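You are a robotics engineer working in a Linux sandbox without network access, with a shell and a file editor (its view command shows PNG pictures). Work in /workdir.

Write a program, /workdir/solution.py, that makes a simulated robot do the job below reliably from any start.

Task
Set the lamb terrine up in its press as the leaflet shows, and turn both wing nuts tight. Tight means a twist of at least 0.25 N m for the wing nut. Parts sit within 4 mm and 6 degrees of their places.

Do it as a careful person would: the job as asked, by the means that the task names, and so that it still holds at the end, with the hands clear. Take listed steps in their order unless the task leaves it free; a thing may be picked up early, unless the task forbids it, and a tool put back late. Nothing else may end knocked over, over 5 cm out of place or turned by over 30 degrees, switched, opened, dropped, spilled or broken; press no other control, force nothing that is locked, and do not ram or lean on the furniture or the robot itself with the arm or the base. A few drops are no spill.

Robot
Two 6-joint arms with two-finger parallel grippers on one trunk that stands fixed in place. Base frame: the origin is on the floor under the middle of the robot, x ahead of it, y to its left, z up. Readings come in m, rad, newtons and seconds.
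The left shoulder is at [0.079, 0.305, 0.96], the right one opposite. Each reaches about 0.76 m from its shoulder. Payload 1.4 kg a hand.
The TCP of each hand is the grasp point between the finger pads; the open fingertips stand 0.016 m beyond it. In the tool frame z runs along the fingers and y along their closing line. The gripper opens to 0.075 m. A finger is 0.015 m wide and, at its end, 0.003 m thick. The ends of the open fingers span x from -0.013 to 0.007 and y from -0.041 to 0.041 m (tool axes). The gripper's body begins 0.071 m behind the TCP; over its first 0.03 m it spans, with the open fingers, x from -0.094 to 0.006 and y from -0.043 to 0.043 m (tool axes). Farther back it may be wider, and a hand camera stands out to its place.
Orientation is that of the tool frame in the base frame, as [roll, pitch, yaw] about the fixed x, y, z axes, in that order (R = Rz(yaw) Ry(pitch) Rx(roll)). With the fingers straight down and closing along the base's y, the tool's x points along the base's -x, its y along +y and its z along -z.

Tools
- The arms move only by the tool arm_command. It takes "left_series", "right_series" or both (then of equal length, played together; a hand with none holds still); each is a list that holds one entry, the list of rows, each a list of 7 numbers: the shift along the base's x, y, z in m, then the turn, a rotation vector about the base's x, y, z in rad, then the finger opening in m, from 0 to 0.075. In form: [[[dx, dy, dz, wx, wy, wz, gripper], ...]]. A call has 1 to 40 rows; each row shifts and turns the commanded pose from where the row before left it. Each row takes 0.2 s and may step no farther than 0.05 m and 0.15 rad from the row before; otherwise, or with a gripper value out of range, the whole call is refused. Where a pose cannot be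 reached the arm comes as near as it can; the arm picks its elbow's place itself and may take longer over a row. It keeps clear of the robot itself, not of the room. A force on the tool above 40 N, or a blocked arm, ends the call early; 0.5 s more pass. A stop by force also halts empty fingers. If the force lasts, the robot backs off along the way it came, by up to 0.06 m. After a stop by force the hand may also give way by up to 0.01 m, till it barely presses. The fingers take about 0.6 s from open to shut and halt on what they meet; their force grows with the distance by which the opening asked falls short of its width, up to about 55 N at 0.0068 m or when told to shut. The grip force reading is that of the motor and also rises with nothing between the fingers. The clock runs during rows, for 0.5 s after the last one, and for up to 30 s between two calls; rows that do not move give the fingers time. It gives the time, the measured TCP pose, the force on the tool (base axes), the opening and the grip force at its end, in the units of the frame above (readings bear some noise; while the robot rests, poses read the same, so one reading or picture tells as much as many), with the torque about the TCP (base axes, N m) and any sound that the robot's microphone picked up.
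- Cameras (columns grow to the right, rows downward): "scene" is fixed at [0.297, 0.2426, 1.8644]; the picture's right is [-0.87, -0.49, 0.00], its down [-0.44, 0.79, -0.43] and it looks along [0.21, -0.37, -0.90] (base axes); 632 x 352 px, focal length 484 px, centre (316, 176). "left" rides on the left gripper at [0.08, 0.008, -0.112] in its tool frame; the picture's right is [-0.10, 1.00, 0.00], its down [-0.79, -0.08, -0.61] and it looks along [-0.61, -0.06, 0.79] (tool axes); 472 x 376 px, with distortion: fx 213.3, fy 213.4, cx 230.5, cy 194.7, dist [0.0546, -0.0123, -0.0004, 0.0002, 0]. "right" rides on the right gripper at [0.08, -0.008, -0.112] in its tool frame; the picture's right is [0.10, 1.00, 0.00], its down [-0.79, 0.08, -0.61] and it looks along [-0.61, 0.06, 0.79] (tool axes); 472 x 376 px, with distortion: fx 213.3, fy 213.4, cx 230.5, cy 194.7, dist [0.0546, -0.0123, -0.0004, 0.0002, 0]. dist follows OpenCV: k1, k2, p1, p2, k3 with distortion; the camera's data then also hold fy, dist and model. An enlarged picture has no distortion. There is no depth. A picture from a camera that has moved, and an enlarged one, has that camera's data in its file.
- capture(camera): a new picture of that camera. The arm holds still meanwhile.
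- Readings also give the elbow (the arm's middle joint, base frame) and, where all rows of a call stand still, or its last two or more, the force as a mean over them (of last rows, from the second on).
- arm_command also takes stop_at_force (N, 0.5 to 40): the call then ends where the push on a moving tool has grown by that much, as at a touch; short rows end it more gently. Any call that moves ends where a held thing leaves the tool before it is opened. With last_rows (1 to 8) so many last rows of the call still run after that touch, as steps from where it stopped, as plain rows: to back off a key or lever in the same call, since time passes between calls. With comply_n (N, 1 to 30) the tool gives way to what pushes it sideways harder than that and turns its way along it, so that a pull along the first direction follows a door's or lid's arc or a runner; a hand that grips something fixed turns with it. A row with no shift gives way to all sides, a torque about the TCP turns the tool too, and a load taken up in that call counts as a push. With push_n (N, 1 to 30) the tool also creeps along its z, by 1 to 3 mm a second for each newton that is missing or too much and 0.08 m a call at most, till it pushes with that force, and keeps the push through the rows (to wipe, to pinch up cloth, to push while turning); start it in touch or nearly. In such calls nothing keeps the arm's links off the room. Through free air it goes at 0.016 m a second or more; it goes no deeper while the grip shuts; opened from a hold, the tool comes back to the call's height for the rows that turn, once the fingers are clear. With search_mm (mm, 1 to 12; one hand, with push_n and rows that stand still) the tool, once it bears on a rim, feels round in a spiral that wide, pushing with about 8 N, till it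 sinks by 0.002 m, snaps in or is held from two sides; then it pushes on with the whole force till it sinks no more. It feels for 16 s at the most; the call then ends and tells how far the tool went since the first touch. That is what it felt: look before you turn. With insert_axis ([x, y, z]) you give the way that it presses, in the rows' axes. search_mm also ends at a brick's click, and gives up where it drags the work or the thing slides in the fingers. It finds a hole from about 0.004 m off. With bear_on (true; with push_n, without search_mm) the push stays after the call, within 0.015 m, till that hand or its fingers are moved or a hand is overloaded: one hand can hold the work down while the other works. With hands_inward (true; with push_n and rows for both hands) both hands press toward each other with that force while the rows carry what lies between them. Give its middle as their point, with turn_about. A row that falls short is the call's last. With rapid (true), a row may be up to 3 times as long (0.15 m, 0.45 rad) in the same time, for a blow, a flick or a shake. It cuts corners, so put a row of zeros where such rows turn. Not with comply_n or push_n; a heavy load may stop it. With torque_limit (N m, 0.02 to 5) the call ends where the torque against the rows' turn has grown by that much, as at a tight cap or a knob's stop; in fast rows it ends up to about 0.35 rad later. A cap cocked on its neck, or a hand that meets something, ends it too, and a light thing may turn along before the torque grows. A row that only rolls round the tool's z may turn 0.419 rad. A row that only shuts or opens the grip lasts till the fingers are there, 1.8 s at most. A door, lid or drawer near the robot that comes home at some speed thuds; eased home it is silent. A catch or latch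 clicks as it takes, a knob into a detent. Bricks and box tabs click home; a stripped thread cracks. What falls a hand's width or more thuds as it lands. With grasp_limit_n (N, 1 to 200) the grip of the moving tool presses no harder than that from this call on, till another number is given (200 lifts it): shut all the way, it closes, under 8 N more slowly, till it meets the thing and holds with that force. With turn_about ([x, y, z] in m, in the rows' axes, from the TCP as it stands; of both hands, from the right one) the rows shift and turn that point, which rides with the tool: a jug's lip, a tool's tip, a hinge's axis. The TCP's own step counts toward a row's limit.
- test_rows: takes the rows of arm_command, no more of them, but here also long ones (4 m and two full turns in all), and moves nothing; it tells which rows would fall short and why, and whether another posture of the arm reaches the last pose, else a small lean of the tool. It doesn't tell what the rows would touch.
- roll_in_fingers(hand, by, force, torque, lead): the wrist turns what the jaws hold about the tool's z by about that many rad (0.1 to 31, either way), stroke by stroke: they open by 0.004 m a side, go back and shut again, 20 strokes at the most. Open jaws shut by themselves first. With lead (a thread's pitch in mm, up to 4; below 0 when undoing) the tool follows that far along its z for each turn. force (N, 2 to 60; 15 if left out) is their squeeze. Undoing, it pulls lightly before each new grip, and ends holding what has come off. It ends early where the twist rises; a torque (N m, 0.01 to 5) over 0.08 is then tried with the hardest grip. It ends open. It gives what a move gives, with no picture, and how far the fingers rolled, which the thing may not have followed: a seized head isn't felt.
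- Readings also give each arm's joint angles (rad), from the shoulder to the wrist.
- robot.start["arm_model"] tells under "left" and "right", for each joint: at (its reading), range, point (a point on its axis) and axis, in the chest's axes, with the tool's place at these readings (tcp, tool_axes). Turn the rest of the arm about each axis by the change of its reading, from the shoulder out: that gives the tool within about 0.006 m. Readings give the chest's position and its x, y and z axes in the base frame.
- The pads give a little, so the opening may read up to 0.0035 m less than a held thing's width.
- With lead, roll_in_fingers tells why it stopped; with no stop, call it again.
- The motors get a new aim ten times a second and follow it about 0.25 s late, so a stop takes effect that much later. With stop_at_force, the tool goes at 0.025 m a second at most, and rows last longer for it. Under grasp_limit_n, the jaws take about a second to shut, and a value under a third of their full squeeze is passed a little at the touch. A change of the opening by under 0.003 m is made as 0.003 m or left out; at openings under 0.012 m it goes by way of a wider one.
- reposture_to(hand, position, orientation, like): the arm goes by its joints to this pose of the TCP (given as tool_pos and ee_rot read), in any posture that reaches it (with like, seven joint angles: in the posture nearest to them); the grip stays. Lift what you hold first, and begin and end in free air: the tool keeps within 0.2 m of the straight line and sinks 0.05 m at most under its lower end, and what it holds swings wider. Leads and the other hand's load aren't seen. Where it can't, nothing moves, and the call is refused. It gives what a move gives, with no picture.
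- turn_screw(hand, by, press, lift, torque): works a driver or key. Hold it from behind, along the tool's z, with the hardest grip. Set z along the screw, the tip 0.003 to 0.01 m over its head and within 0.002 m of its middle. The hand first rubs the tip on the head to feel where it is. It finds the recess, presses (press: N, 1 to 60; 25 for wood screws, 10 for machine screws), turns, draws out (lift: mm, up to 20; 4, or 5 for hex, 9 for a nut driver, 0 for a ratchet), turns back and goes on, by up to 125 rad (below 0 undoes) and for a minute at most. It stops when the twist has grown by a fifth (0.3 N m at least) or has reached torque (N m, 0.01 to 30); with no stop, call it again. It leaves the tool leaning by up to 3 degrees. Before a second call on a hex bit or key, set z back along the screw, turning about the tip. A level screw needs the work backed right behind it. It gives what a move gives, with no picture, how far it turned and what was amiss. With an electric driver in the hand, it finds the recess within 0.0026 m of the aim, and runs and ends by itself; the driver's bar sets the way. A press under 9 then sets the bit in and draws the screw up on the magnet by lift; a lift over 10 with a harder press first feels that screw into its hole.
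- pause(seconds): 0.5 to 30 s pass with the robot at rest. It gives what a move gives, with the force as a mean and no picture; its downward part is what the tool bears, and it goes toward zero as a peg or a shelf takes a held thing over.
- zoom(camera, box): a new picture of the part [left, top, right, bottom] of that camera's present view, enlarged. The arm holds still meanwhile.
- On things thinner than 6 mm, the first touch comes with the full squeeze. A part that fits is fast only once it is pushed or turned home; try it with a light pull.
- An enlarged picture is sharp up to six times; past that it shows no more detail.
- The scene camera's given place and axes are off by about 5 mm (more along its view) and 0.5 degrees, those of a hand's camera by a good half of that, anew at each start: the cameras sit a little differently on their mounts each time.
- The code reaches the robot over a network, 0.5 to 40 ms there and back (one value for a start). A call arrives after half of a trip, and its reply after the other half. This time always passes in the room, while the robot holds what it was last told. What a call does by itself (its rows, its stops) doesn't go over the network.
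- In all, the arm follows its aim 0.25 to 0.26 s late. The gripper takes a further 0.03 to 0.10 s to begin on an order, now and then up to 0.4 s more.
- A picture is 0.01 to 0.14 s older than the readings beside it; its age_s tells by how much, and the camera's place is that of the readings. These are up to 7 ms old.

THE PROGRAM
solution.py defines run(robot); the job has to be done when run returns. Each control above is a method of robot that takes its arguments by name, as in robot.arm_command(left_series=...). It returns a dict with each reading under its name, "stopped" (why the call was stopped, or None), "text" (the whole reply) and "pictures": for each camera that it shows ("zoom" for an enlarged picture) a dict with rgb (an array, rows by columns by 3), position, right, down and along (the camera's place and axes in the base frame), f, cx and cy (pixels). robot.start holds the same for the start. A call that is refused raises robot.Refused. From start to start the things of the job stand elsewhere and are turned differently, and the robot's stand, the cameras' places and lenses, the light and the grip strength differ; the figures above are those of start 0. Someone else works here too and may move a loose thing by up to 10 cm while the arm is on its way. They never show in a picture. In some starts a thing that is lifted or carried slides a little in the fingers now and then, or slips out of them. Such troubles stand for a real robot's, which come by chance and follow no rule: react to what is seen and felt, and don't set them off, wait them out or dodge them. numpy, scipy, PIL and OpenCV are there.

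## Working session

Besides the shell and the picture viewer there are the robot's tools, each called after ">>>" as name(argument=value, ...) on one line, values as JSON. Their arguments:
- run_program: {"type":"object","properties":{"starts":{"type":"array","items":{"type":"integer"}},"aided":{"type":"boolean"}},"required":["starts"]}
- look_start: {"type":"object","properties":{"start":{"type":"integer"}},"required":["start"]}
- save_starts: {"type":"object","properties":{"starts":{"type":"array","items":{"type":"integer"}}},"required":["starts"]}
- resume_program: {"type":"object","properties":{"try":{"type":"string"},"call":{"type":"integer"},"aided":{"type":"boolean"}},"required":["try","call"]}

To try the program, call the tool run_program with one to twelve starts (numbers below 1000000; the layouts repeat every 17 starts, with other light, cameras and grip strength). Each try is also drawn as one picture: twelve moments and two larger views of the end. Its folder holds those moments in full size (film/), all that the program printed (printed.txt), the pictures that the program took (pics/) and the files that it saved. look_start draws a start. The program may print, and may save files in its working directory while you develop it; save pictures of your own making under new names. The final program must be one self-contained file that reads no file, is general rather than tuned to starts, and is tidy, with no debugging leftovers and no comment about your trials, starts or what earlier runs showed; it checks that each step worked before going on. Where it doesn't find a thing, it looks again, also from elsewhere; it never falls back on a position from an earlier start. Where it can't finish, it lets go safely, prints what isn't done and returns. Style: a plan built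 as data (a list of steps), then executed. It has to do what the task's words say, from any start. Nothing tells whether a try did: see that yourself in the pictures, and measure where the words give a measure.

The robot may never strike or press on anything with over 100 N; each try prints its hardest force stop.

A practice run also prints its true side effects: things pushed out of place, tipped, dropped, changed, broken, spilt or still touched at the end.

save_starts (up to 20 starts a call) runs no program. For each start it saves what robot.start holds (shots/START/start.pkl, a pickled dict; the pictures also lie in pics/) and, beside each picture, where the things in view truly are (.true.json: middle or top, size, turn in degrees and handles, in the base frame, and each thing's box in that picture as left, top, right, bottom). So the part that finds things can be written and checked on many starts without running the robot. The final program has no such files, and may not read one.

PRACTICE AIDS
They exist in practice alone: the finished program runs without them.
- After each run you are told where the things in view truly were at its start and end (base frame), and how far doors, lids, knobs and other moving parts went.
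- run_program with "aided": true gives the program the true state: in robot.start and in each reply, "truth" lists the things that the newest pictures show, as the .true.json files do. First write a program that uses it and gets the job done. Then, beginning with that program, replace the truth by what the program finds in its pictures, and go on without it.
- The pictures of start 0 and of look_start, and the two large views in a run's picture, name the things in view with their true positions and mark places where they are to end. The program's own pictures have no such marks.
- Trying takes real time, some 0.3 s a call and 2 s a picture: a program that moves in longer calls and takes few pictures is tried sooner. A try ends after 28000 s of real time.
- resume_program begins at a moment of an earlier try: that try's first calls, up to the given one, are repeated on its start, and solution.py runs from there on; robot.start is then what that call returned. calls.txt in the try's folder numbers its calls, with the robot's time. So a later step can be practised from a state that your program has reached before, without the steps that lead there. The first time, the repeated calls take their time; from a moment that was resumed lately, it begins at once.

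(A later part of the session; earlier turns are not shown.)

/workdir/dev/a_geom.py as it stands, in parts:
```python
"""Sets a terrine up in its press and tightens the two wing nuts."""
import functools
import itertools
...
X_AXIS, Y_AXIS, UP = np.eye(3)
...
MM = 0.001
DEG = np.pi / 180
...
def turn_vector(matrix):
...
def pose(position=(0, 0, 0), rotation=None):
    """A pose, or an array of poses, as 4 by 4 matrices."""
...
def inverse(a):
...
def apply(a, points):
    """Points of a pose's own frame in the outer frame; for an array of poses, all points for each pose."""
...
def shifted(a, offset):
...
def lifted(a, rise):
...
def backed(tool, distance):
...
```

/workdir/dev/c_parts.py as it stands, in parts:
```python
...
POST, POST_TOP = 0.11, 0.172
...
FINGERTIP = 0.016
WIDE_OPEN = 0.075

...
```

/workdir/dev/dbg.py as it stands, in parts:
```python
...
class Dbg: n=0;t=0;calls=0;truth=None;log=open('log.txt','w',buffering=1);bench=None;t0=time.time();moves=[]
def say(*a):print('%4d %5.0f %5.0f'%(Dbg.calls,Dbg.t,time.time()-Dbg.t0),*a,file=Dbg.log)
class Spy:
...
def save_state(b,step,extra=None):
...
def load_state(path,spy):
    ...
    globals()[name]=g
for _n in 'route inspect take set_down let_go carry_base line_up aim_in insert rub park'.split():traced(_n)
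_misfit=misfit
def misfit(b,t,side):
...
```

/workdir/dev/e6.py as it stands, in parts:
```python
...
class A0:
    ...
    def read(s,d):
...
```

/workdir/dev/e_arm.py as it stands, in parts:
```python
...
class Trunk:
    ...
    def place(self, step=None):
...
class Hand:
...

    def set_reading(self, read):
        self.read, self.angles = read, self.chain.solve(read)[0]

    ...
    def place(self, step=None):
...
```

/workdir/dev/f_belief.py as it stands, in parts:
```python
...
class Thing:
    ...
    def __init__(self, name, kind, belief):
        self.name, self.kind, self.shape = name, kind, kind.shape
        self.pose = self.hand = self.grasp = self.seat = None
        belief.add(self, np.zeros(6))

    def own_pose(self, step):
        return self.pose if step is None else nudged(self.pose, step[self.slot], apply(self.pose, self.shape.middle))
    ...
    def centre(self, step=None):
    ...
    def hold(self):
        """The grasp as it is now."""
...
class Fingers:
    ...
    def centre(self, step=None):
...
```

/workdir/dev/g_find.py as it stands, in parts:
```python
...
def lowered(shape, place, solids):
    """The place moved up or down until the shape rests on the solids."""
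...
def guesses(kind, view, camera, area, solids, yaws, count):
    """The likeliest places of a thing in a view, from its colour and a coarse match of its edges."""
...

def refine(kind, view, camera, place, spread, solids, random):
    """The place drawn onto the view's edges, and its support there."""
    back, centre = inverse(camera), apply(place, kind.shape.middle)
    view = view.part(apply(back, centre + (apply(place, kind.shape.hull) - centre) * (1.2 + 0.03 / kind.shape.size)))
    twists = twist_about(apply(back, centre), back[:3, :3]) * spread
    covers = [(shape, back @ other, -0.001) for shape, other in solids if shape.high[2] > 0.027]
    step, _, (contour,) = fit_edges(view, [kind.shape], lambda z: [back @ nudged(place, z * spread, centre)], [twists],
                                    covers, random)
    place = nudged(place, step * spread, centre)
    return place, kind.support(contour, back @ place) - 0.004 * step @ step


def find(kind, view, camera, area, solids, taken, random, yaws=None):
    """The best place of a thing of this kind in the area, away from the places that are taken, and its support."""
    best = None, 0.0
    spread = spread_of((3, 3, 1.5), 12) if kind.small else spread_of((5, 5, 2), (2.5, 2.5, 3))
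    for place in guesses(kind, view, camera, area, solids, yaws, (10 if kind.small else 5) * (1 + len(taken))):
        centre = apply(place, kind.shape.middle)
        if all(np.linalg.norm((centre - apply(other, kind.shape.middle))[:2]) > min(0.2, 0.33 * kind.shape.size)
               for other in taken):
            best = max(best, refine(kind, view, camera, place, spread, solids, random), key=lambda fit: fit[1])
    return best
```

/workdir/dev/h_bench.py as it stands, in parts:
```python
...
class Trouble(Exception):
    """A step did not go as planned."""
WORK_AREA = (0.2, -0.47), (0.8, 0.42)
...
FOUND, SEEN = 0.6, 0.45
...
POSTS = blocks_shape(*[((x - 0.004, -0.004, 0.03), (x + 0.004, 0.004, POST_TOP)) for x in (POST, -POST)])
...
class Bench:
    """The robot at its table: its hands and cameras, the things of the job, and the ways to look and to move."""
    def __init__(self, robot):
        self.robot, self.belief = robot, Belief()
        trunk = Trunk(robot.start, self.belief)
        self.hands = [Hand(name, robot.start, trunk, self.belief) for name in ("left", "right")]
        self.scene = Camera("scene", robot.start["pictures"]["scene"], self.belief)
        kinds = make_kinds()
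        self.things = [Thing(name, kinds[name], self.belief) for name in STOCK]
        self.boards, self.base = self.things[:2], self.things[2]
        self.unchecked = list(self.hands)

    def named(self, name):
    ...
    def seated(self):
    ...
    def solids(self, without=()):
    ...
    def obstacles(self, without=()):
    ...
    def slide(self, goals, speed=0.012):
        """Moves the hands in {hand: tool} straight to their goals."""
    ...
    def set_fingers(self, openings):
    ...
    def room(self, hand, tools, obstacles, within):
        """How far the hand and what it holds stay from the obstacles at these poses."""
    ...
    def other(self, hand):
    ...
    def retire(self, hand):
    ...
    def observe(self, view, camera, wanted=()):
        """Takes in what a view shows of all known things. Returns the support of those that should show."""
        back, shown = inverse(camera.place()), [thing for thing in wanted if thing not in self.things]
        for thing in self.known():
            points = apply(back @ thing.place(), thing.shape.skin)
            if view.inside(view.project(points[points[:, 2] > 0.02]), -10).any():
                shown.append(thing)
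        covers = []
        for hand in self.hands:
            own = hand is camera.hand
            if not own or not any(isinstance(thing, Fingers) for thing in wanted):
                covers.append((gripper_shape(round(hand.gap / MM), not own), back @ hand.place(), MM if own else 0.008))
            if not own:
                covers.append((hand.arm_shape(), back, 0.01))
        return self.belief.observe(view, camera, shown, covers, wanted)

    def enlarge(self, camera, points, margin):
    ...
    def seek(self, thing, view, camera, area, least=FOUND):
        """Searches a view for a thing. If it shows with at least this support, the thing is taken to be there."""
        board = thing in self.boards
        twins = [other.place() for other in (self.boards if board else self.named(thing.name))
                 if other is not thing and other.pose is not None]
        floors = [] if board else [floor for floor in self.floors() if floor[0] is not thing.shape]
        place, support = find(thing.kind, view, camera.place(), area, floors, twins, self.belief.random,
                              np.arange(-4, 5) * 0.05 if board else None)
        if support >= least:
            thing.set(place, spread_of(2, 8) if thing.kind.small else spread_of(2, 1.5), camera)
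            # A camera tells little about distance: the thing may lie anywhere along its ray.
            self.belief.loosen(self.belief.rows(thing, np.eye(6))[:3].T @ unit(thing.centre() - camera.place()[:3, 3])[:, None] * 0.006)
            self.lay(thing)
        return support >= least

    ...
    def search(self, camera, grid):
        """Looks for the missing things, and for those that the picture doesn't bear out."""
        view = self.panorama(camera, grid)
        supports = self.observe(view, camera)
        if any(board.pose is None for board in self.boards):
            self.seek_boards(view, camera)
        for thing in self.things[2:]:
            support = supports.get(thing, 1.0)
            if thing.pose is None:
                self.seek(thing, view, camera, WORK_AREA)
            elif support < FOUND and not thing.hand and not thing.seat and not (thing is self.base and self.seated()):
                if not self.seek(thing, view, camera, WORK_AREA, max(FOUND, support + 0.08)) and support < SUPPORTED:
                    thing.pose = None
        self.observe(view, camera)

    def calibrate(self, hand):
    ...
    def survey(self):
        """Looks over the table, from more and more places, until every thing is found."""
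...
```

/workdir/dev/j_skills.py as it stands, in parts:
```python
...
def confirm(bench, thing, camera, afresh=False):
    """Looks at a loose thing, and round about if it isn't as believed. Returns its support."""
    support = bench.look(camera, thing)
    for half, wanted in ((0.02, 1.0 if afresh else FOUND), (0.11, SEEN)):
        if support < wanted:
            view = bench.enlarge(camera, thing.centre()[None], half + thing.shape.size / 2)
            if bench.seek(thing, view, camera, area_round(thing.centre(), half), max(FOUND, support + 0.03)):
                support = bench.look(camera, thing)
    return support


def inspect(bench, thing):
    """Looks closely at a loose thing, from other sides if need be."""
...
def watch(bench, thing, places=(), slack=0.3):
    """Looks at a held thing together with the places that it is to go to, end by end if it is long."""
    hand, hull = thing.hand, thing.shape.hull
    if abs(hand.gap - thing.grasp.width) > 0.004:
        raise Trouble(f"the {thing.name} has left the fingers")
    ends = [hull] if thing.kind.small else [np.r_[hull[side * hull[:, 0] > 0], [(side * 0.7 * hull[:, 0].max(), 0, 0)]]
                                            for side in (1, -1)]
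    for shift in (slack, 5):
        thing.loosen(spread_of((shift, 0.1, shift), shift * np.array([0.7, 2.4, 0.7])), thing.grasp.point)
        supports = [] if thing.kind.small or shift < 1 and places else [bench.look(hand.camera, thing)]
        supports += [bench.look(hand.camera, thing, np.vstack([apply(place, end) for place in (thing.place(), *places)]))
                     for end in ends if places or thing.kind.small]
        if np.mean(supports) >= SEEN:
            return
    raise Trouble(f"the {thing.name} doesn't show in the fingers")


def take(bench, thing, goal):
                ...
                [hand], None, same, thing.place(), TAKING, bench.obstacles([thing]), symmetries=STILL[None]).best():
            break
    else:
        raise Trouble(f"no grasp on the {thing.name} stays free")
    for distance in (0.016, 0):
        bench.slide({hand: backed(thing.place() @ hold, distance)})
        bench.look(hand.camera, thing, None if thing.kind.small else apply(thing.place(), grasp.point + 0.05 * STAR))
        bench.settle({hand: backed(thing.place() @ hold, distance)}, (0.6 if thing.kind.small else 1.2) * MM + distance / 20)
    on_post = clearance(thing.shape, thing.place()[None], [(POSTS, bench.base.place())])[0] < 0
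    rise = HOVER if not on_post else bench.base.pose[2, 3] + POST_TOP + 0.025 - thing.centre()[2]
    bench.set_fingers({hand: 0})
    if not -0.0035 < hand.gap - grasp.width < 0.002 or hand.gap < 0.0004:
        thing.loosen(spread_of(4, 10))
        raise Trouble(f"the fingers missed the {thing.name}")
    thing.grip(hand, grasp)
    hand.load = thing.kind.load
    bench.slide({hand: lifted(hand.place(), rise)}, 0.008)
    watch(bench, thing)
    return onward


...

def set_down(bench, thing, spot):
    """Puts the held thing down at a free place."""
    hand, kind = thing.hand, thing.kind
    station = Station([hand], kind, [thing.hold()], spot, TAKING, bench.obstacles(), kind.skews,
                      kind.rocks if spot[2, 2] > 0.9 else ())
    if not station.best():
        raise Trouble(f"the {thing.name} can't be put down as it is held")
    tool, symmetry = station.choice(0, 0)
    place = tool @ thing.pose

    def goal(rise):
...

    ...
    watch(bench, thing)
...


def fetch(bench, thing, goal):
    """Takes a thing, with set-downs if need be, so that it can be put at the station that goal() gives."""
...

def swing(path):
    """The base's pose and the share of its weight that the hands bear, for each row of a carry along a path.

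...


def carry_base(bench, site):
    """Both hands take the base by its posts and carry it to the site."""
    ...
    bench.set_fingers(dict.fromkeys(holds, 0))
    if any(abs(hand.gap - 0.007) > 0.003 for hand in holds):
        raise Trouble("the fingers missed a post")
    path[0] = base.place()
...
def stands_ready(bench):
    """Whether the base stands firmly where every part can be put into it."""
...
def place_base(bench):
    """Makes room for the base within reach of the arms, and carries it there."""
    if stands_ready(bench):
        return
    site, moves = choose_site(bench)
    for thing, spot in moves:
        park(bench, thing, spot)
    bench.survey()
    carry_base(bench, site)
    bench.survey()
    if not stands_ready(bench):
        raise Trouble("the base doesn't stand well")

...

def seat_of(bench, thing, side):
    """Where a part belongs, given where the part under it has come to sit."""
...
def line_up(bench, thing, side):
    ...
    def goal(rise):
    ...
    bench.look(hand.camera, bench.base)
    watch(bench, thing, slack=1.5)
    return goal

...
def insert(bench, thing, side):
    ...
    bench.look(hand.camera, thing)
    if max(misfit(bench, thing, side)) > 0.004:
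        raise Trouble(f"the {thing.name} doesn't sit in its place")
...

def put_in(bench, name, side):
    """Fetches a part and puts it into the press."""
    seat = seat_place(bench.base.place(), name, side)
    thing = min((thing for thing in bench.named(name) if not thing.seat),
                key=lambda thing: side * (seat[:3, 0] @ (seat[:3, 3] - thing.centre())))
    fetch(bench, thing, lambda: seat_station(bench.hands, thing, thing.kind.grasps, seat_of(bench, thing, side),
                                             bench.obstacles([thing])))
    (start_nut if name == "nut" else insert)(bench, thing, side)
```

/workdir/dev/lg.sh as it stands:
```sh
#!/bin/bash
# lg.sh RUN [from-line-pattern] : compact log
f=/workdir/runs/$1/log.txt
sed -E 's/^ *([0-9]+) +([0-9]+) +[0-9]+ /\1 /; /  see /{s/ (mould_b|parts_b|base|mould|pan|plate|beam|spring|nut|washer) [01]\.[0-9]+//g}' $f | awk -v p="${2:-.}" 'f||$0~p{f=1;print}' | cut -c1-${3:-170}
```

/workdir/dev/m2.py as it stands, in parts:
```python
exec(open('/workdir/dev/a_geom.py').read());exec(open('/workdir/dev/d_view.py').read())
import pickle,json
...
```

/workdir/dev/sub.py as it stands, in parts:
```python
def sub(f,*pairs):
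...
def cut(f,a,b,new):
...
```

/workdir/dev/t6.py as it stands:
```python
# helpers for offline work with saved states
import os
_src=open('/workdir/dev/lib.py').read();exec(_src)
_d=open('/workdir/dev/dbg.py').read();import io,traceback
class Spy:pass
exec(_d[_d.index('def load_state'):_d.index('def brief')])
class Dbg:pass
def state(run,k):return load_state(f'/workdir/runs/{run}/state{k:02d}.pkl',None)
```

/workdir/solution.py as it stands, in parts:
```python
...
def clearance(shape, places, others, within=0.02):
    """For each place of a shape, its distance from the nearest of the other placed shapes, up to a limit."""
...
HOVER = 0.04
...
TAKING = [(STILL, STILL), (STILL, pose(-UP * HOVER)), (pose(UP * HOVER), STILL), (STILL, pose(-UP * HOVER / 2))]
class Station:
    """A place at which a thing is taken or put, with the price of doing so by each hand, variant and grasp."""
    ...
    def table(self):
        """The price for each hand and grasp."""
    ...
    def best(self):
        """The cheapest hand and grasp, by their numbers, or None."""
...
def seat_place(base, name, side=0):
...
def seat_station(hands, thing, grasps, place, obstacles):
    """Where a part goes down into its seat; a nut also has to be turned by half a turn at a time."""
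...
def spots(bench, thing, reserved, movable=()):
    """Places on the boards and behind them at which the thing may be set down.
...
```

View /tmp/v.png

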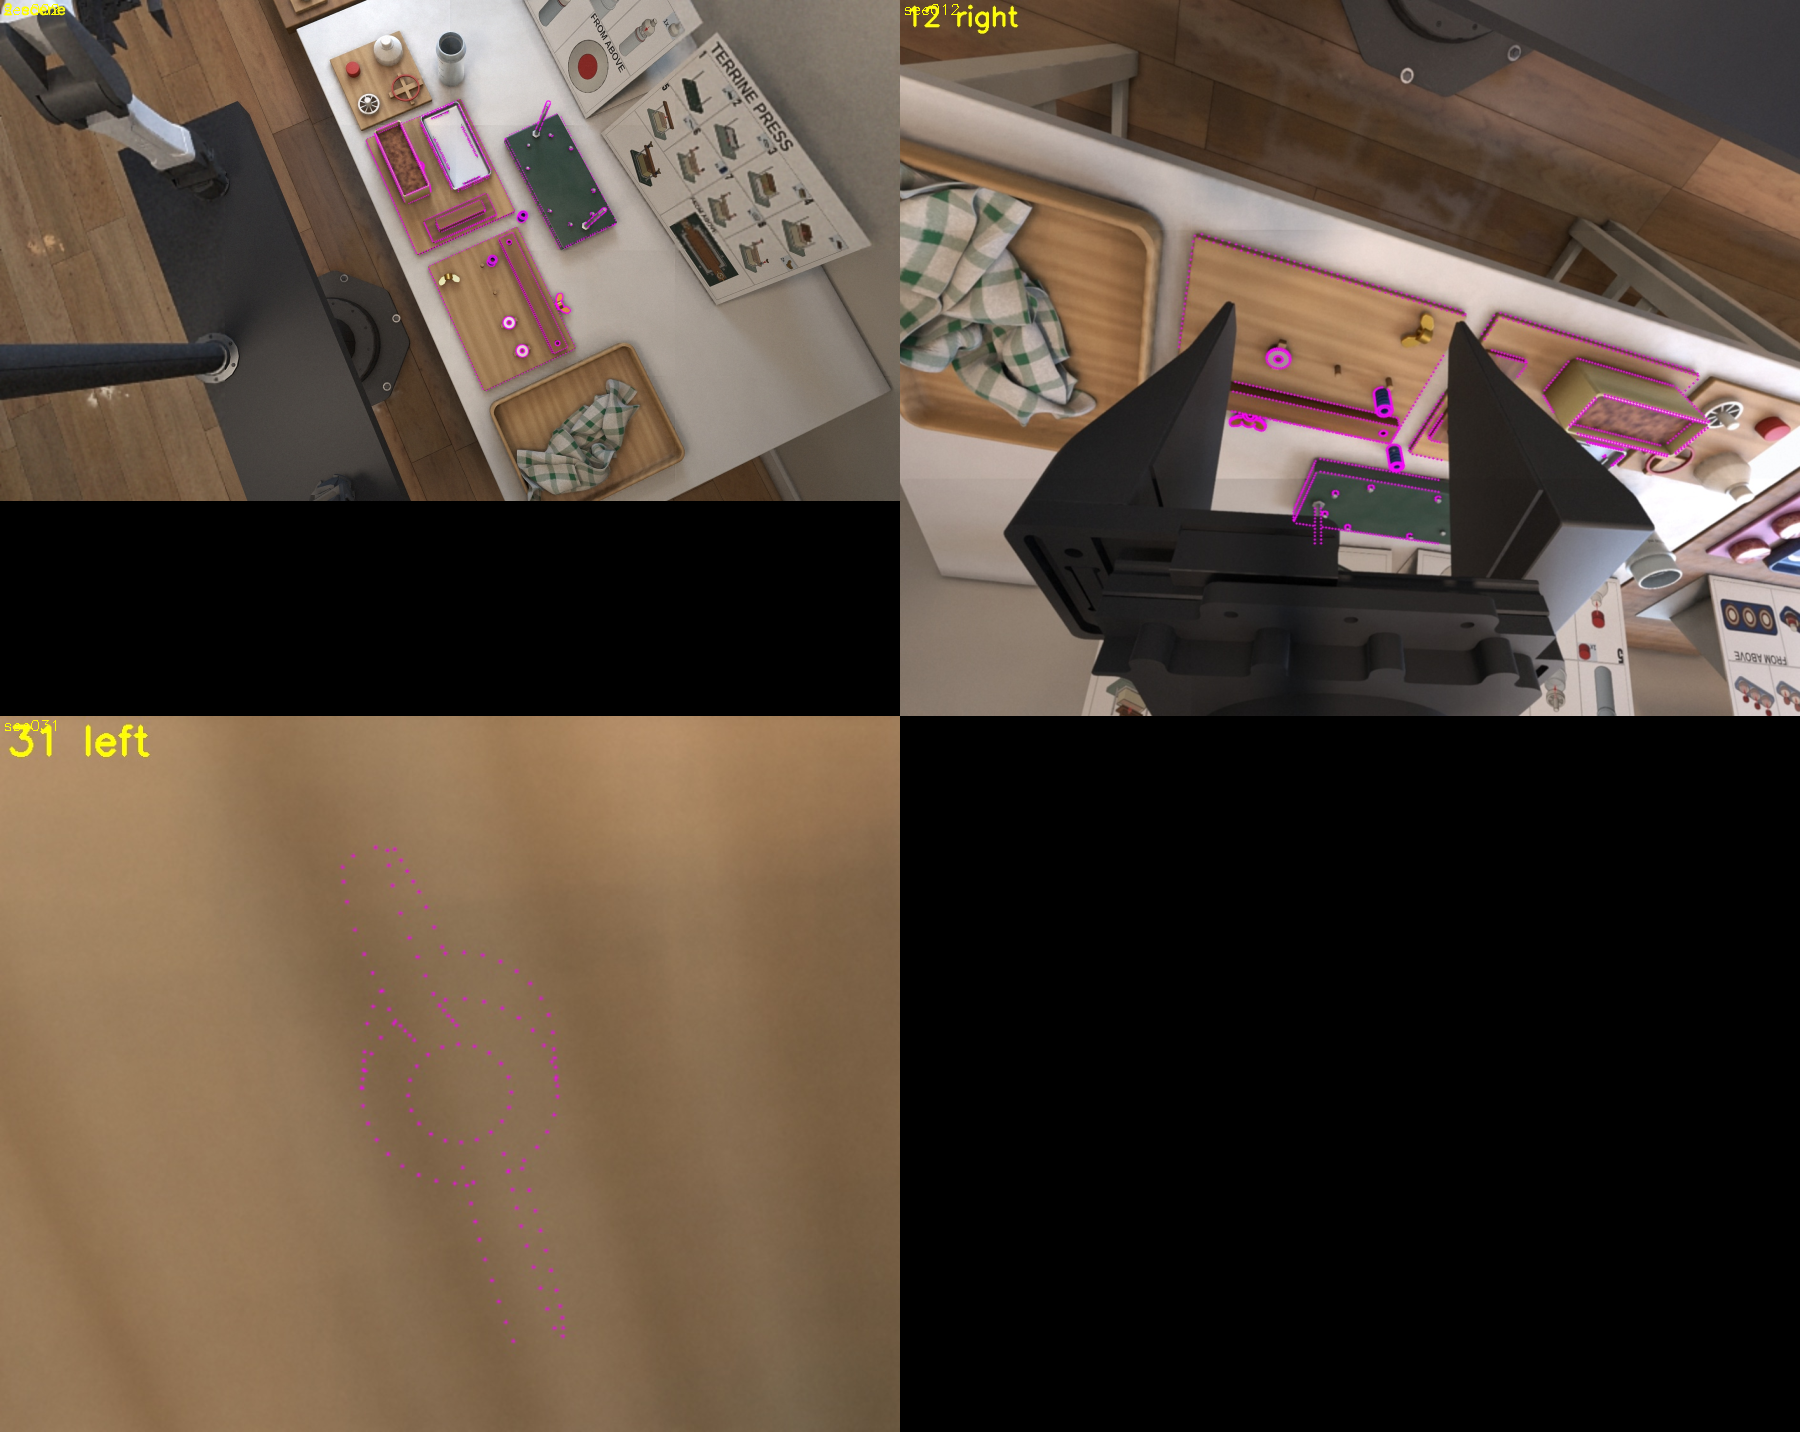

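```bash
cd /workdir/dev; export OMP_NUM_THREADS=1 OPENBLAS_NUM_THREADS=1
cat > /tmp/ed5.py <<'E'
exec(open('/workdir/dev/sub.py').read())
sub('f_belief.py','''        self.pose = self.hand = self.grasp = self.seat = None
''','''        self.pose = self.hand = self.grasp = self.seat = None
        # How well it showed when it was found; 1 once a hand's camera has borne it out.
        self.merit = 0.0
''')
sub('g_find.py','def refine(kind, view, camera, place, spread, solids, random):','def refine(kind, view, camera, place, spread, solids, random):',
'''    return place, kind.support(contour, back @ place) - 0.004 * step @ step
''','''    return place, kind.support(contour, back @ place) * min(1.0, len(contour.index) / 40) - 0.004 * step @ step
''','def find(kind, view, camera, area, solids, taken, random, yaws=None):','def find(kind, view, camera, area, floors, solids, taken, random, yaws=None):',
'guesses(kind, view, camera, area, solids, yaws, (10','guesses(kind, view, camera, area, floors, yaws, (10')
sub('h_bench.py','''        self.unchecked = list(self.hands)
''','''        self.unchecked, self.phantoms = list(self.hands), []
''','''        return self.belief.observe(view, camera, shown, covers, wanted)
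''','''        supports = self.belief.observe(view, camera, shown, covers, wanted)
        for thing, support in supports.items():
            if camera.hand and support >= FOUND:
                thing.merit = 1.0
        return supports
''','''                 if other is not thing and other.pose is not None]
        floors''','''                 if other is not thing and other.pose is not None]
        twins += [place for name, place in self.phantoms if name == thing.name and not camera.hand]
        floors''','''area, floors, twins, self.belief.random,
                              np.arange(-4, 5) * 0.05 if board else None)
        if support >= least:
''','''area, floors, self.solids([thing]), twins,
                              self.belief.random, np.arange(-4, 5) * 0.05 if board else None)
        if support >= least:
            thing.merit = support
''','''            support = supports.get(thing, 1.0)
            if thing.pose is None:
                self.seek(thing, view, camera, WORK_AREA)
            elif support < FOUND and not thing.hand and not thing.seat and not (thing is self.base and self.seated()):
''','''            support = supports.get(thing, thing.merit)
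            if thing.pose is None:
                self.seek(thing, view, camera, WORK_AREA)
            elif (support < FOUND or thing.merit < 0.8) and not (thing.seat or thing is self.base and self.seated()):
''')
sub('j_skills.py','''    thing.pose = None
    raise Trouble(f"the {thing.name} isn't where it was")
''','''    bench.phantoms.append((thing.name, thing.pose))
    thing.pose = None
    raise Trouble(f"the {thing.name} isn't where it was")


def look_over(bench):
    """Finds every thing, and makes sure of those that have shown only from afar."""
    bench.survey()
    for thing in bench.things[2:]:
        if thing.merit < 0.8:
            inspect(bench, thing)
''','''    if abs(hand.gap - thing.grasp.width) > 0.004:
''','''    if not hand.holds(thing.grasp.width):
''','''    if not -0.0035 < hand.gap - grasp.width < 0.002 or hand.gap < 0.0004:
''','''    if not hand.holds(grasp.width):
''','''    if any(abs(hand.gap - 0.007) > 0.003 for hand in holds):
''','''    if not all(hand.holds(0.008) for hand in holds):
''','''    for half, wanted in ((0.02, 1.0 if afresh else FOUND), (0.11, SEEN)):''','''    for half, wanted in ((0.02, 1.0 if afresh else FOUND), (0.11, FOUND)):''',
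'''    on_post = clearance(thing.shape, thing.place()[None], [(POSTS, bench.base.place())])[0] < 0
    rise = HOVER if not on_post else bench.base.pose[2, 3] + POST_TOP + 0.025 - thing.centre()[2]
''','',
'''    bench.slide({hand: lifted(hand.place(), rise)}, 0.008)
    watch(bench, thing)
    return onward
''','''    lift(bench, thing)
    watch(bench, thing, slack=1.0)
    return onward


def lift(bench, thing):
    """Raises a held thing clear of what it lies on, or off the posts that it is on."""
    base, rise = bench.base.place(), UP * HOVER
    if clearance(thing.shape, thing.place()[None], [(POSTS, base)])[0] < 0:
        rise = base[:3, 2] * (POST_TOP + 0.03 - apply(inverse(base), thing.centre())[2])
    bench.slide({thing.hand: shifted(thing.hand.place(), rise)}, 0.008)
''','''def set_down(bench, thing, spot):
    """Puts the held thing down at a free place."""
    hand, kind = thing.hand, thing.kind
    station = Station([hand], kind, [thing.hold()], spot, TAKING, bench.obstacles(), kind.skews,
                      kind.rocks if spot[2, 2] > 0.9 else ())
''','''def landing(bench, thing, spot):
    """The station at which a thing can be put down as it is held."""
    kind = thing.kind
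    return Station([thing.hand], kind, [thing.hold()], spot, TAKING, bench.obstacles(), kind.skews,
                   kind.rocks if spot[2, 2] > 0.9 else ())


def set_down(bench, thing, spot):
    """Puts the held thing down at a free place."""
    hand, station = thing.hand, landing(bench, thing, spot)
''','''    watch(bench, thing)
    bench.slide(goal(0.006))''','''    watch(bench, thing, slack=1.5)
    bench.slide(goal(0.006))''','''def swing(path):''','''def put_aside(bench, thing):
    """Puts the held thing down at the best place that suits its grasp."""
    lift(bench, thing)
    watch(bench, thing, slack=3)
    spot = next((place for _, place, _ in spots(bench, thing, []) if landing(bench, thing, place).best()), None)
    if spot is None:
        raise Trouble(f"there is no room for the {thing.name}")
    set_down(bench, thing, spot)


def free(bench, hand):
    """Lets a hand put down what it has, or give up what it has lost, and draws it back."""
    thing = hand.held
    if thing:
        bench.set_fingers({hand: 0})
        with contextlib.suppress(Trouble):
            if hand.gap > EMPTY:
                put_aside(bench, thing)
    if hand.held:
        if hand.gap > EMPTY:
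            with contextlib.suppress(Trouble):
                bench.slide({hand: lowered(thing.shape, thing.place(), bench.solids()) @ inverse(thing.pose)}, 0.005)
        thing.pose = thing.hand = hand.held = None
    hand.load = 0.0
    if hand.opening < hand.gap + MM:
        bench.set_fingers({hand: min(hand.gap + 0.014, WIDE_OPEN)})
    if bench.room(hand, hand.place()[None], bench.solids(), 0.012)[0] < 0.012:
        bench.slide({hand: backed(hand.place(), HOVER)})


def swing(path):''','''    bench.survey()
    carry_base(bench, site)
    bench.survey()
''','''    look_over(bench)
    carry_base(bench, site)
    look_over(bench)
''','''    if stands_ready(bench):
        return
''','')
cut('j_skills.py','def put_in(',None,'''def put_in(bench, name, side):
    """Fetches a part and puts it into the press, unless one has come to sit there already."""
    seat = seat_place(bench.base.place(), name, side)
    loose = [thing for thing in bench.named(name) if not thing.seat]
    for thing in loose:
        if max(misfit(bench, thing, side)) < 0.006:
            inspect(bench, thing)
            if max(misfit(bench, thing, side)) < SITS:
                thing.seat = (side,)
                return
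    thing = min(loose, key=lambda thing: side * (seat[:3, 0] @ (seat[:3, 3] - thing.centre())))
    fetch(bench, thing, lambda: seat_station(bench.hands, thing, thing.kind.grasps, seat_of(bench, thing, side),
                                             bench.obstacles([thing])))
    (start_nut if name == "nut" else insert)(bench, thing, side)
''')
sub('j_skills.py','''    if max(misfit(bench, thing, side)) > 0.004:''','''    if max(misfit(bench, thing, side)) > SITS:''','''def seat_of(''','''SITS = 0.003


def seat_of(''')
sub('a_geom.py','import functools','import contextlib\nimport functools')
sub('c_parts.py','WIDE_OPEN = 0.075','WIDE_OPEN, EMPTY = 0.075, 0.0004')
sub('e_arm.py','''    def set_reading(self, read):''','''    def holds(self, width):
        """Whether the fingers have shut on something of this width."""
        return -0.0035 < self.gap - width < 0.002 and self.gap > EMPTY

    def set_reading(self, read):''')
E
python /tmp/ed5.py
cat > l_main.py <<'E'
# ---------------------------------------------------------------- the job

def seat_step(what, name, side=0):
    return Step(what, functools.partial(put_in, name=name, side=side),
                lambda bench: any(thing.seat == (side,) for thing in bench.named(name)))


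Step = collections.namedtuple("Step", "what do done")
PLAN = [
    Step("stand the base within reach", place_base, lambda bench: bench.seated() or stands_ready(bench)),
    seat_step("set the drip pan on the base", "pan"),
    seat_step("set the mould in the pan", "mould"),
    seat_step("lay the pressing plate on the terrine", "plate"),
    seat_step("lay the beam over the posts", "beam"),
    seat_step("put the first spring on", "spring", 1),
    seat_step("put the second spring on", "spring", -1),
    seat_step("put the first washer on", "washer", 1),
    seat_step("put the second washer on", "washer", -1),
    seat_step("start the first wing nut", "nut", 1),
    seat_step("start the second wing nut", "nut", -1),
]
ATTEMPTS = 6


def attempt(bench, step, afresh):
    """Tries a step once; if afresh, with free hands and a new look at the table. Returns whether it is done."""
    try:
        if afresh:
            for hand in bench.hands:
                free(bench, hand)
            look_over(bench)
        if not step.done(bench):
            step.do(bench)
        return step.done(bench)
    except (Trouble, bench.robot.Refused) as trouble:
        print(f"{step.what}: {trouble}")
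        return False


def run(robot):
    bench = Bench(robot)
    for number, step in enumerate(PLAN):
        if not any(attempt(bench, step, afresh=count or not number) for count in range(ATTEMPTS)):
            print("Not done: " + "; ".join(left.what for left in PLAN[number:]))
            break
    for hand in bench.hands:
        with contextlib.suppress(Trouble, robot.Refused):
            free(bench, hand)
            bench.retire(hand)
E
sed -i 's/^import contextlib/import collections\nimport contextlib/' a_geom.py
cat > r2.py <<'E'
RESUME=None;ATTEMPTS=4
_attempt=attempt
def attempt(b,step,afresh):
    save_state(b,Dbg.k,PLAN.index(step));Dbg.k+=1;say('STEP',step.what,afresh);return _attempt(b,step,afresh)
def print(*a,_p=print,**k):
    if k:_p(*a,**k)
    else:say('PRINT',*a)
_run=run;Dbg.k=0
def run(robot):
    spy=Spy(robot)
    try:
        if RESUME:
            b,Dbg.k,n=load_state(RESUME,spy)
            for step in PLAN[n:]:
                if not any(attempt(b,step,afresh=c or AFRESH and step is PLAN[n]) for c in range(ATTEMPTS)):break
        else:_run(spy)
    except BaseException as e:
        say('END',traceback.format_exc()[-700:] if not isinstance(e,(Trouble,SystemExit)) else repr(e))
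    save_state(Dbg.bench,99,None)
AFRESH=False
E
sed -i "s/for _n in 'route inspect/for _n in 'free put_aside choose_site route inspect/; s/        if name=='misfit':.*/        if name=='choose_site':say('   -> site',brief(r[0]),[(t.name,brief(p)) for t,p in r[1]])/" dbg.py
python build.py dbg.py r2.py; python -m pyflakes ../solution.py 2>/dev/null | head; bash /tmp/run4.sh 1 3 | cut -c1-300
```

```text
2504 lines
1: site 0.370 0.078 1 (9s) | park mould R20>20 | park pan L10>10 | park plate R10>10 | carry 70 [50, 55] | pan L0>0 | mould R10>10 | plate R20>20 | beam R20>20 | spring L40>40 | spring R20>20 | washer R40>40 | washer R0>0 | nut R9>beam L10>10 | nut R10>beam R10>10 22s
3: site 0.356 0.174 -1 (9s) | park mould L20>20 | park pan L20>20 | park plate R20>20 | carry 70 [45, 50] | pan L20>20 | mould L10>10 | plate R30>30 | beam L20>20 | spring L0>0 | spring L10>10 | washer L30>30 | washer R10>10 | nut L11>10 | nut L21>beam L10>10 16s
```

>>> run_program(starts=[1,3,7,12], aided=true)

```text
start 1: the program ran to its end; ended at 789 s after 557 calls; force stops 0; side effects: none; picture: runs/018_start1/film.png
truly, at the start (base frame, m): press base middle [0.621, -0.027, 0.816], turned -89.0 degrees; drip pan middle [0.464, 0.121, 0.748], turned -89.0 degrees; terrine mould middle [0.349, 0.123, 0.77], turned -89.0 degrees; pressing plate middle [0.412, -0.022, 0.758], turned 1.0 degrees; press beam middle [0.48, -0.223, 0.748], turned -91.0 degrees; press spring middle [0.423, -0.171, 0.755], turned -92.0 degrees; thick washer middle [0.411, -0.256, 0.749], turned 89.0 degrees; press spring middle [0.505, -0.002, 0.755], turned 96.0 degrees; thick washer middle [0.41, -0.316, 0.749], turned 89.0 degrees; wing nut middle [0.359, -0.216, 0.748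], turned -142.0 degrees; wing nut middle [0.399, -0.354, 0.748], turned 10.0 degrees; spout cap middle [0.342, 0.36, 0.748], turned 90.0 degrees; shaker lid middle [0.427, 0.368, 0.766], turned 90.0 degrees; press parts board middle [0.412, -0.222, 0.743], turned -91.0 degrees; mixing wheel middle [0.342, 0.275, 0.754], turned 90.0 degrees; drying board middle [0.387, 0.32, 0.739], turned -90.0 degrees
truly, at the end (base frame, m): press base middle [0.375, 0.075, 0.826], turned -89.0 degrees; drip pan middle [0.375, 0.074, 0.773], turned 91.0 degrees; terrine mould middle [0.498, 0.115, 0.77], turned -90.0 degrees; pressing plate middle [0.344, -0.147, 0.758], turned 45.0 degrees; press beam middle [0.48, -0.223, 0.748], turned -91.0 degrees; press spring middle [0.423, -0.171, 0.755], turned -92.0 degrees; thick washer middle [0.411, -0.256, 0.749], turned 89.0 degrees; press spring middle [0.507, -0.002, 0.755], turned 96.0 degrees; thick washer middle [0.41, -0.316, 0.749], turned 89.0 degrees; wing nut middle [0.359, -0.216, 0.748], turned -142.0 degrees; wing nut middle [0.399, -0.354, 0.748], turned 10.0 degrees; goat cheese round middle [0.317, 0.573, 0.748], turned 90.0 degrees; spout cap middle [0.342, 0.36, 0.748], turned 90.0 degrees; lamb patty middle [0.417, 0.607, 0.747], turned 90.0 degrees; topping board middle [0.317, 0.765, 0.735], turned -90.0 degrees; tea towel middle [0.438, -0.529, 0.759], its own corners [[0.587, -0.484, 0.737], [0.45, -0.507, 0.737], [0.318, -0.603, 0.748], [0.409, -0.542, 0.788]], 19% lying open

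start 3: the program ran to its end; ended at 1215 s after 887 calls; force stops 0; side effects: none; picture: runs/018_start3/film.png
truly, at the start (base frame, m): press base middle [0.571, -0.006, 0.816], turned -86.0 degrees; drip pan middle [0.414, 0.216, 0.748], turned -91.0 degrees; terrine mould middle [0.299, 0.223, 0.77], turned -91.0 degrees; pressing plate middle [0.356, 0.075, 0.758], turned -1.0 degrees; press beam middle [0.433, -0.125, 0.748], turned -90.0 degrees; press spring middle [0.46, 0.086, 0.755], turned -121.0 degrees; thick washer middle [0.365, -0.16, 0.749], turned 90.0 degrees; press spring middle [0.349, -0.064, 0.755], turned 33.0 degrees; thick washer middle [0.365, -0.22, 0.749], turned 90.0 degrees; wing nut middle [0.244, 0.002, 0.74], turned 90.0 degrees; wing nut middle [0.315, -0.008, 0.748], turned -50.0 degrees; press parts board middle [0.365, -0.125, 0.743], turned -90.0 degrees; mould board middle [0.358, 0.177, 0.735], turned -91.0 degrees; wooden tray middle [0.41, -0.405, 0.747], turned -90.0 degrees; tea towel middle [0.388, -0.429, 0.759], its own corners [[0.537, -0.384, 0.737], [0.4, -0.407, 0.737], [0.268, -0.503, 0.748], [0.359, -0.442, 0.788]], 19% lying open; mixing wheel middle [0.292, 0.375, 0.754], turned 90.0 degrees
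truly, at the end (base frame, m): press base middle [0.313, 0.187, 0.826], turned -92.0 degrees; drip pan middle [0.312, 0.188, 0.773], turned 88.0 degrees; terrine mould middle [0.284, -0.174, 0.77], turned -90.0 degrees; pressing plate middle [0.435, 0.205, 0.758], turned -90.0 degrees; press beam middle [0.433, -0.125, 0.748], turned -90.0 degrees; press spring middle [0.461, 0.088, 0.755], turned -122.0 degrees; thick washer middle [0.365, -0.16, 0.749], turned 90.0 degrees; press spring middle [0.349, -0.064, 0.755], turned 33.0 degrees; thick washer middle [0.365, -0.22, 0.749], turned 90.0 degrees; wing nut middle [0.244, 0.002, 0.74], turned 90.0 degrees; wing nut middle [0.315, -0.008, 0.748], turned -50.0 degrees; spout cap middle [0.292, 0.46, 0.748], turned 90.0 degrees; goat cheese round middle [0.267, 0.673, 0.748], turned 90.0 degrees; mixing wheel middle [0.292, 0.375, 0.754], turned 90.0 degrees; shaker lid middle [0.377, 0.468, 0.766], turned 90.0 degrees; drying board middle [0.337, 0.42, 0.739], turned -90.0 degrees

start 7: the program ran to its end; ended at 926 s after 664 calls; force stops 0; side effects: none; picture: runs/018_start7/film.png
truly, at the start (base frame, m): press base middle [0.684, 0.059, 0.816], turned -88.0 degrees; drip pan middle [0.52, 0.215, 0.748], turned -90.0 degrees; terrine mould middle [0.405, 0.22, 0.77], turned -90.0 degrees; pressing plate middle [0.465, 0.073, 0.758], turned 0.0 degrees; press beam middle [0.533, -0.125, 0.748], turned -90.0 degrees; press spring middle [0.582, 0.023, 0.745], turned 1.0 degrees; thick washer middle [0.465, -0.16, 0.749], turned 90.0 degrees; press spring middle [0.486, -0.035, 0.755], turned 49.0 degrees; thick washer middle [0.465, -0.22, 0.749], turned 90.0 degrees;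 wing nut middle [0.578, -0.17, 0.738], turned 91.0 degrees; wing nut middle [0.393, -0.032, 0.748], turned -13.0 degrees; spout cap middle [0.392, 0.46, 0.748], turned 90.0 degrees; mixing wheel middle [0.392, 0.375, 0.754], turned 90.0 degrees; drying board middle [0.437, 0.42, 0.739], turned -90.0 degrees; shaker lid middle [0.477, 0.468, 0.766], turned 90.0 degrees; sealing ring middle [0.477, 0.375, 0.75], turned 90.0 degrees
truly, at the end (base frame, m): press base middle [0.424, 0.171, 0.826], turned -89.0 degrees; drip pan middle [0.424, 0.17, 0.773], turned -89.0 degrees; terrine mould middle [0.552, 0.212, 0.77], turned -91.0 degrees; pressing plate middle [0.648, -0.239, 0.748], turned 0.0 degrees; press beam middle [0.533, -0.125, 0.748], turned -90.0 degrees; press spring middle [0.582, 0.023, 0.745], turned 1.0 degrees; thick washer middle [0.465, -0.16, 0.749], turned 90.0 degrees; press spring middle [0.486, -0.035, 0.755], turned 49.0 degrees; thick washer middle [0.465, -0.22, 0.749], turned 90.0 degrees; wing nut middle [0.578, -0.17, 0.738], turned 91.0 degrees; wing nut middle [0.392, -0.029, 0.748], turned -3.0 degrees; spout cap middle [0.392, 0.46, 0.748], turned 90.0 degrees; mixing wheel middle [0.392, 0.375, 0.754], turned 90.0 degrees; drying board middle [0.437, 0.42, 0.739], turned -90.0 degrees

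start 12: the program ran to its end; ended at 1005 s after 745 calls; force stops 0; side effects: none; picture: runs/018_start12/film.png
truly, at the start (base frame, m): press base middle [0.582, 0.051, 0.816], turned 94.0 degrees; drip pan middle [0.42, 0.215, 0.748], turned -90.0 degrees; terrine mould middle [0.305, 0.22, 0.77], turned -90.0 degrees; pressing plate middle [0.365, 0.073, 0.758], turned 0.0 degrees; press beam middle [0.433, -0.125, 0.748], turned -90.0 degrees; press spring middle [0.422, 0.023, 0.745], turned 95.0 degrees; thick washer middle [0.365, -0.16, 0.749], turned 90.0 degrees; press spring middle [0.367, -0.016, 0.755], turned -99.0 degrees; thick washer middle [0.365, -0.22, 0.749], turned 90.0 degrees; wing nut middle [0.293, -0.1, 0.748], turned 151.0 degrees; wing nut middle [0.309, -0.243, 0.748], turned 124.0 degrees; spout cap middle [0.292, 0.46, 0.748], turned 90.0 degrees; shaker lid middle [0.377, 0.468, 0.766], turned 90.0 degrees; mixing wheel middle [0.292, 0.375, 0.754], turned 90.0 degrees; press parts board middle [0.365, -0.125, 0.743], turned -90.0 degrees; drying board middle [0.337, 0.42, 0.739], turned -90.0 degrees
truly, at the end (base frame, m): press base middle [0.324, 0.173, 0.826], turned 92.0 degrees; drip pan middle [0.323, 0.172, 0.773], turned -88.0 degrees; terrine mould middle [0.46, 0.138, 0.77], turned -90.0 degrees; pressing plate middle [0.584, 0.277, 0.748], turned 23.0 degrees; press beam middle [0.433, -0.125, 0.748], turned -90.0 degrees; press spring middle [0.422, 0.023, 0.745], turned 95.0 degrees; thick washer middle [0.365, -0.16, 0.749], turned 90.0 degrees; press spring middle [0.367, -0.016, 0.755], turned -99.0 degrees; thick washer middle [0.365, -0.22, 0.749], turned 90.0 degrees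; wing nut middle [0.293, -0.1, 0.748], turned 151.0 degrees; wing nut middle [0.309, -0.243, 0.748], turned 124.0 degrees; spout cap middle [0.292, 0.46, 0.748], turned 90.0 degrees; goat cheese round middle [0.267, 0.673, 0.748], turned 90.0 degrees; mixing wheel middle [0.292, 0.375, 0.754], turned 90.0 degrees; shaker lid middle [0.377, 0.468, 0.766], turned 90.0 degrees; drying board middle [0.337, 0.42, 0.739], turned -90.0 degrees
```

```bash
cd /workdir/dev; for s in 1 3 7 12; do echo == $s; ./lg.sh 018_start$s | grep -E "PRINT|END|STOPPED|-> site" | cut -c1-170; done;  ./lg.sh 018_start1 "insert pan" | head -75
```

```text
== 1
47    -> site [378 80 740 t0 y91] [('mould', '[578 -268 730 t0 y90]'), ('pan', '[503 119 740 t0 y90]'), ('plate', '[353 -143 739 t0 y45]')]
254 PRINT set the mould in the pan: the mould doesn't sit in its place
382 PRINT set the mould in the pan: the mould doesn't go in
421 STOPPED stopped in row 6 (left hand): the held thing left the tool; the commanded pose is now the measured one
421 PRINT set the mould in the pan: a move was stopped: stopped in row 6 (left hand): the held thing left the tool; the commanded pose is now the measured one
541 PRINT set the mould in the pan: the mould doesn't go in
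541 PRINT Not done: set the mould in the pan; lay the pressing plate on the terrine; lay the beam over the posts; put the first spring on; put the second spring on; put t
== 3
51    -> site [317 185 740 t0 y89] [('mould', '[284 -171 740 t0 y90]'), ('pan', '[572 254 730 t0 y0]'), ('plate', '[434 204 740 t0 y90]')]
269 PRINT set the drip pan on the base: the pan doesn't go in
443 PRINT set the mould in the pan: the mould doesn't go in
586 PRINT set the mould in the pan: the mould doesn't go in
729 PRINT set the mould in the pan: the mould doesn't go in
872 PRINT set the mould in the pan: the mould doesn't go in
872 PRINT Not done: set the mould in the pan; lay the pressing plate on the terrine; lay the beam over the posts; put the first spring on; put the second spring on; put t
== 7
49    -> site [428 179 740 t0 y90] [('mould', '[395 -119 740 t0 y90]'), ('pan', '[558 218 740 t0 y90]'), ('plate', '[658 -232 730 t0 y0]'), ('nut', '[408 -7 740 t0 y0]')]
136 PRINT stand the base within reach: the nut isn't where it was
156    -> site [428 181 740 t0 y90] []
373 PRINT set the mould in the pan: the mould doesn't go in
418 PRINT set the mould in the pan: the nut isn't where it was
509 PRINT set the mould in the pan: the mould doesn't sit in its place
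645 PRINT set the mould in the pan: the mould doesn't go in
645 PRINT Not done: set the mould in the pan; lay the pressing plate on the terrine; lay the beam over the posts; put the first spring on; put the second spring on; put t
== 12
49    -> site [331 179 740 t0 y90] [('pan', '[581 -194 730 t0 y0]'), ('mould', '[456 219 740 t0 y90]'), ('plate', '[594 281 730 t0 y23]')]
337 PRINT set the mould in the pan: the mould doesn't go in
467 PRINT set the mould in the pan: the mould doesn't go in
598 PRINT set the mould in the pan: the mould doesn't go in
728 PRINT set the mould in the pan: the mould doesn't go in
728 PRINT Not done: set the mould in the pan; lay the pressing plate on the terrine; lay the beam over the posts; put the first spring on; put the second spring on; put t
177 insert pan 0
177 line_up pan 0
181   settle -1.4 -2.1 5.9 a0.3 > 2x > 1.0 0.9 -0.5 a0.2
182   see 48 left f221 z3.6 *base 0.89(7 3 -0|0/0)
183   see 49 left f299 z2.0 *pan 0.83(7 3 1|1/0)
183 aim_in pan 0
185   see 50 left f922 z2.4 *pan 0.81(6 2 0|1/1)
186   see 51 left f454 z1.3 *pan 0.86(7 2 0|1/1)
189   settle 1.4 1.0 -1.3 a1.0 > 3x > -0.4 0.8 -1.1 a0.2
191   see 52 left f947 z0.4 *pan 0.80(7 2 0|0/0)
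192   see 53 left f457 z1.4 *pan 0.85(7 3 0|0/0)
194   settle 0.6 -0.4 3.9 a0.4 > 2x > -0.0 0.3 -1.1 a0.2
198   settle -0.1 0.3 -0.8 a0.2 > 3x > -0.1 0.0 -0.6 a0.1
199   misfit pan 1.0 1.1
200   see 54 left f922 z0.4 *pan 0.81(6 3 -1|0/0)
201   see 55 left f452 z1.0 *pan 0.82(7 3 -1|0/0)
201   misfit pan 1.6 1.1
202   misfit pan 0.9 1.4
202 let_go left
205   see 56 left f340 z1.1 *pan 0.89(7 3 -1|0/0)
205   misfit pan 1.4 0.6
205 STATE 2 call 205
205 STEP set the mould in the pan False
205   misfit mould 400.4 -35.9
205 take mould
205 route mould
205    -> right lean 14 w58 [581 -293 783 t166 y-91] to [382 77 767 t0 y92]
209   see 57 right f441 z1.7 *mould 0.80(10 5 0|0/0)
211   see 58 right f574 z1.3 *mould 0.83(10 5 0|0/0)
212   settle 1.6 -2.5 4.3 a0.4 > 1x > 0.0 0.7 -0.5 a0.2
214   see 59 right f491 z1.3 *mould 0.86(10 5 0|0/0)
217   settle -1.7 -0.5 -2.7 a0.5 > 3x > -0.1 0.4 -0.6 a0.2
218   shut [59.2]
220   see 60 right f360 z2.7 *mould 0.80(10 6 -0|7/6)
220 insert mould 0
220 line_up mould 0
222   settle -6.0 -5.2 0.4 a1.4 > 1x > -0.2 -1.1 -0.9 a0.2
223   see 61 right f234 z4.0 *base 0.83(7 3 -0|0/0)
224   see 62 right f363 z2.3 *mould 0.86(7 4 1|1/2)
224 aim_in mould 0
226   see 63 right f672 z1.5 *mould 0.88(7 3 1|0/1)
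227   see 64 right f950 z0.5 *mould 0.79(7 3 1|0/1)
228   settle 1.2 -0.9 0.9 a0.7 > 1x > -0.6 0.6 -0.8 a0.4
230   see 65 right f672 z1.9 *mould 0.87(7 3 0|0/0)
231   see 66 right f985 z0.6 *mould 0.83(7 3 0|0/0)
235   settle 1.1 -0.0 2.0 a0.5 > 4x > -0.5 -0.1 0.0 a0.2
240   settle -0.6 -0.0 -1.6 a0.4 > 4x > -0.4 0.1 -2.0 a0.3
241   misfit mould 0.6 3.7
242 rub right 0.002 0.016
243   misfit mould 2.1 4.9
244 rub right 0.0035 0.028
245   misfit mould 3.7 5.4
246 rub right 0.005 0.04
248   see 67 right f635 z2.3 *mould 0.87(6 2 0|0/0)
249   see 68 right f1031 z0.8 *mould 0.87(6 2 0|0/0)
249   misfit mould 2.3 1.8
250   misfit mould 3.0 3.8
250 rub right 0.002 0.016
251 let_go right
254   see 69 right f422 z2.6 *mould 0.80(6 3 -0|1/0)
254   misfit mould 3.3 3.6
254 PRINT set the mould in the pan: the mould doesn't sit in its place
254 STATE 3 call 254
254 STEP set the mould in the pan 1
254 free left
255 free right
268   see 70 scene f1304 z4.9
268   see 71 scene f1304 z3.5
268   misfit mould 3.9 3.5
268 inspect mould
272   see 72 left f418 z2.7 *mould 0.79(7 4 0|1/0)
273   misfit mould 3.9 3.6
273 take mould
273 route mould
273    -> left lean 1 w58 [383 82 823 t179 y93] to [383 78 766 t0 y92]
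```

```bash
cd /workdir/dev; export OMP_NUM_THREADS=1; cat > /tmp/t8.py <<'E'
exec(open('/workdir/dev/t6.py').read())
for r,k in (('018_start1',3),('018_start7',6)):
  b,_,_=state(r,k);B=inverse(b.base.place())
  for n in ('pan','mould'):T=B@b.named(n)[0].place();print(n,T[:3,3]*1e3,turn_vector(T[:3,:3])/DEG,b.named(n)[0].centre(),b.base.place()[:3,3])
E
python /tmp/t8.py;  python mont.py 3 600 ../runs/018_start1/see0{56,65,66,67,69,72}.jpg
```

```text
pan [-1.348 -0.164 24.824] [  -0.358   -0.322 -179.587] [0.382 0.077 0.772] [0.382 0.079 0.739]
mould [ 0.32  -0.326 29.503] [   0.918    0.926 -178.12 ] [0.382 0.079 0.799] [0.382 0.079 0.739]
pan [ 1.101 -0.913 23.557] [-0.571  0.083 -0.557] [0.433 0.178 0.771] [0.432 0.176 0.739]
mould [ 0.4   -2.53  29.971] [   0.067    0.247 -179.999] [0.435 0.177 0.799] [0.432 0.176 0.739]
```

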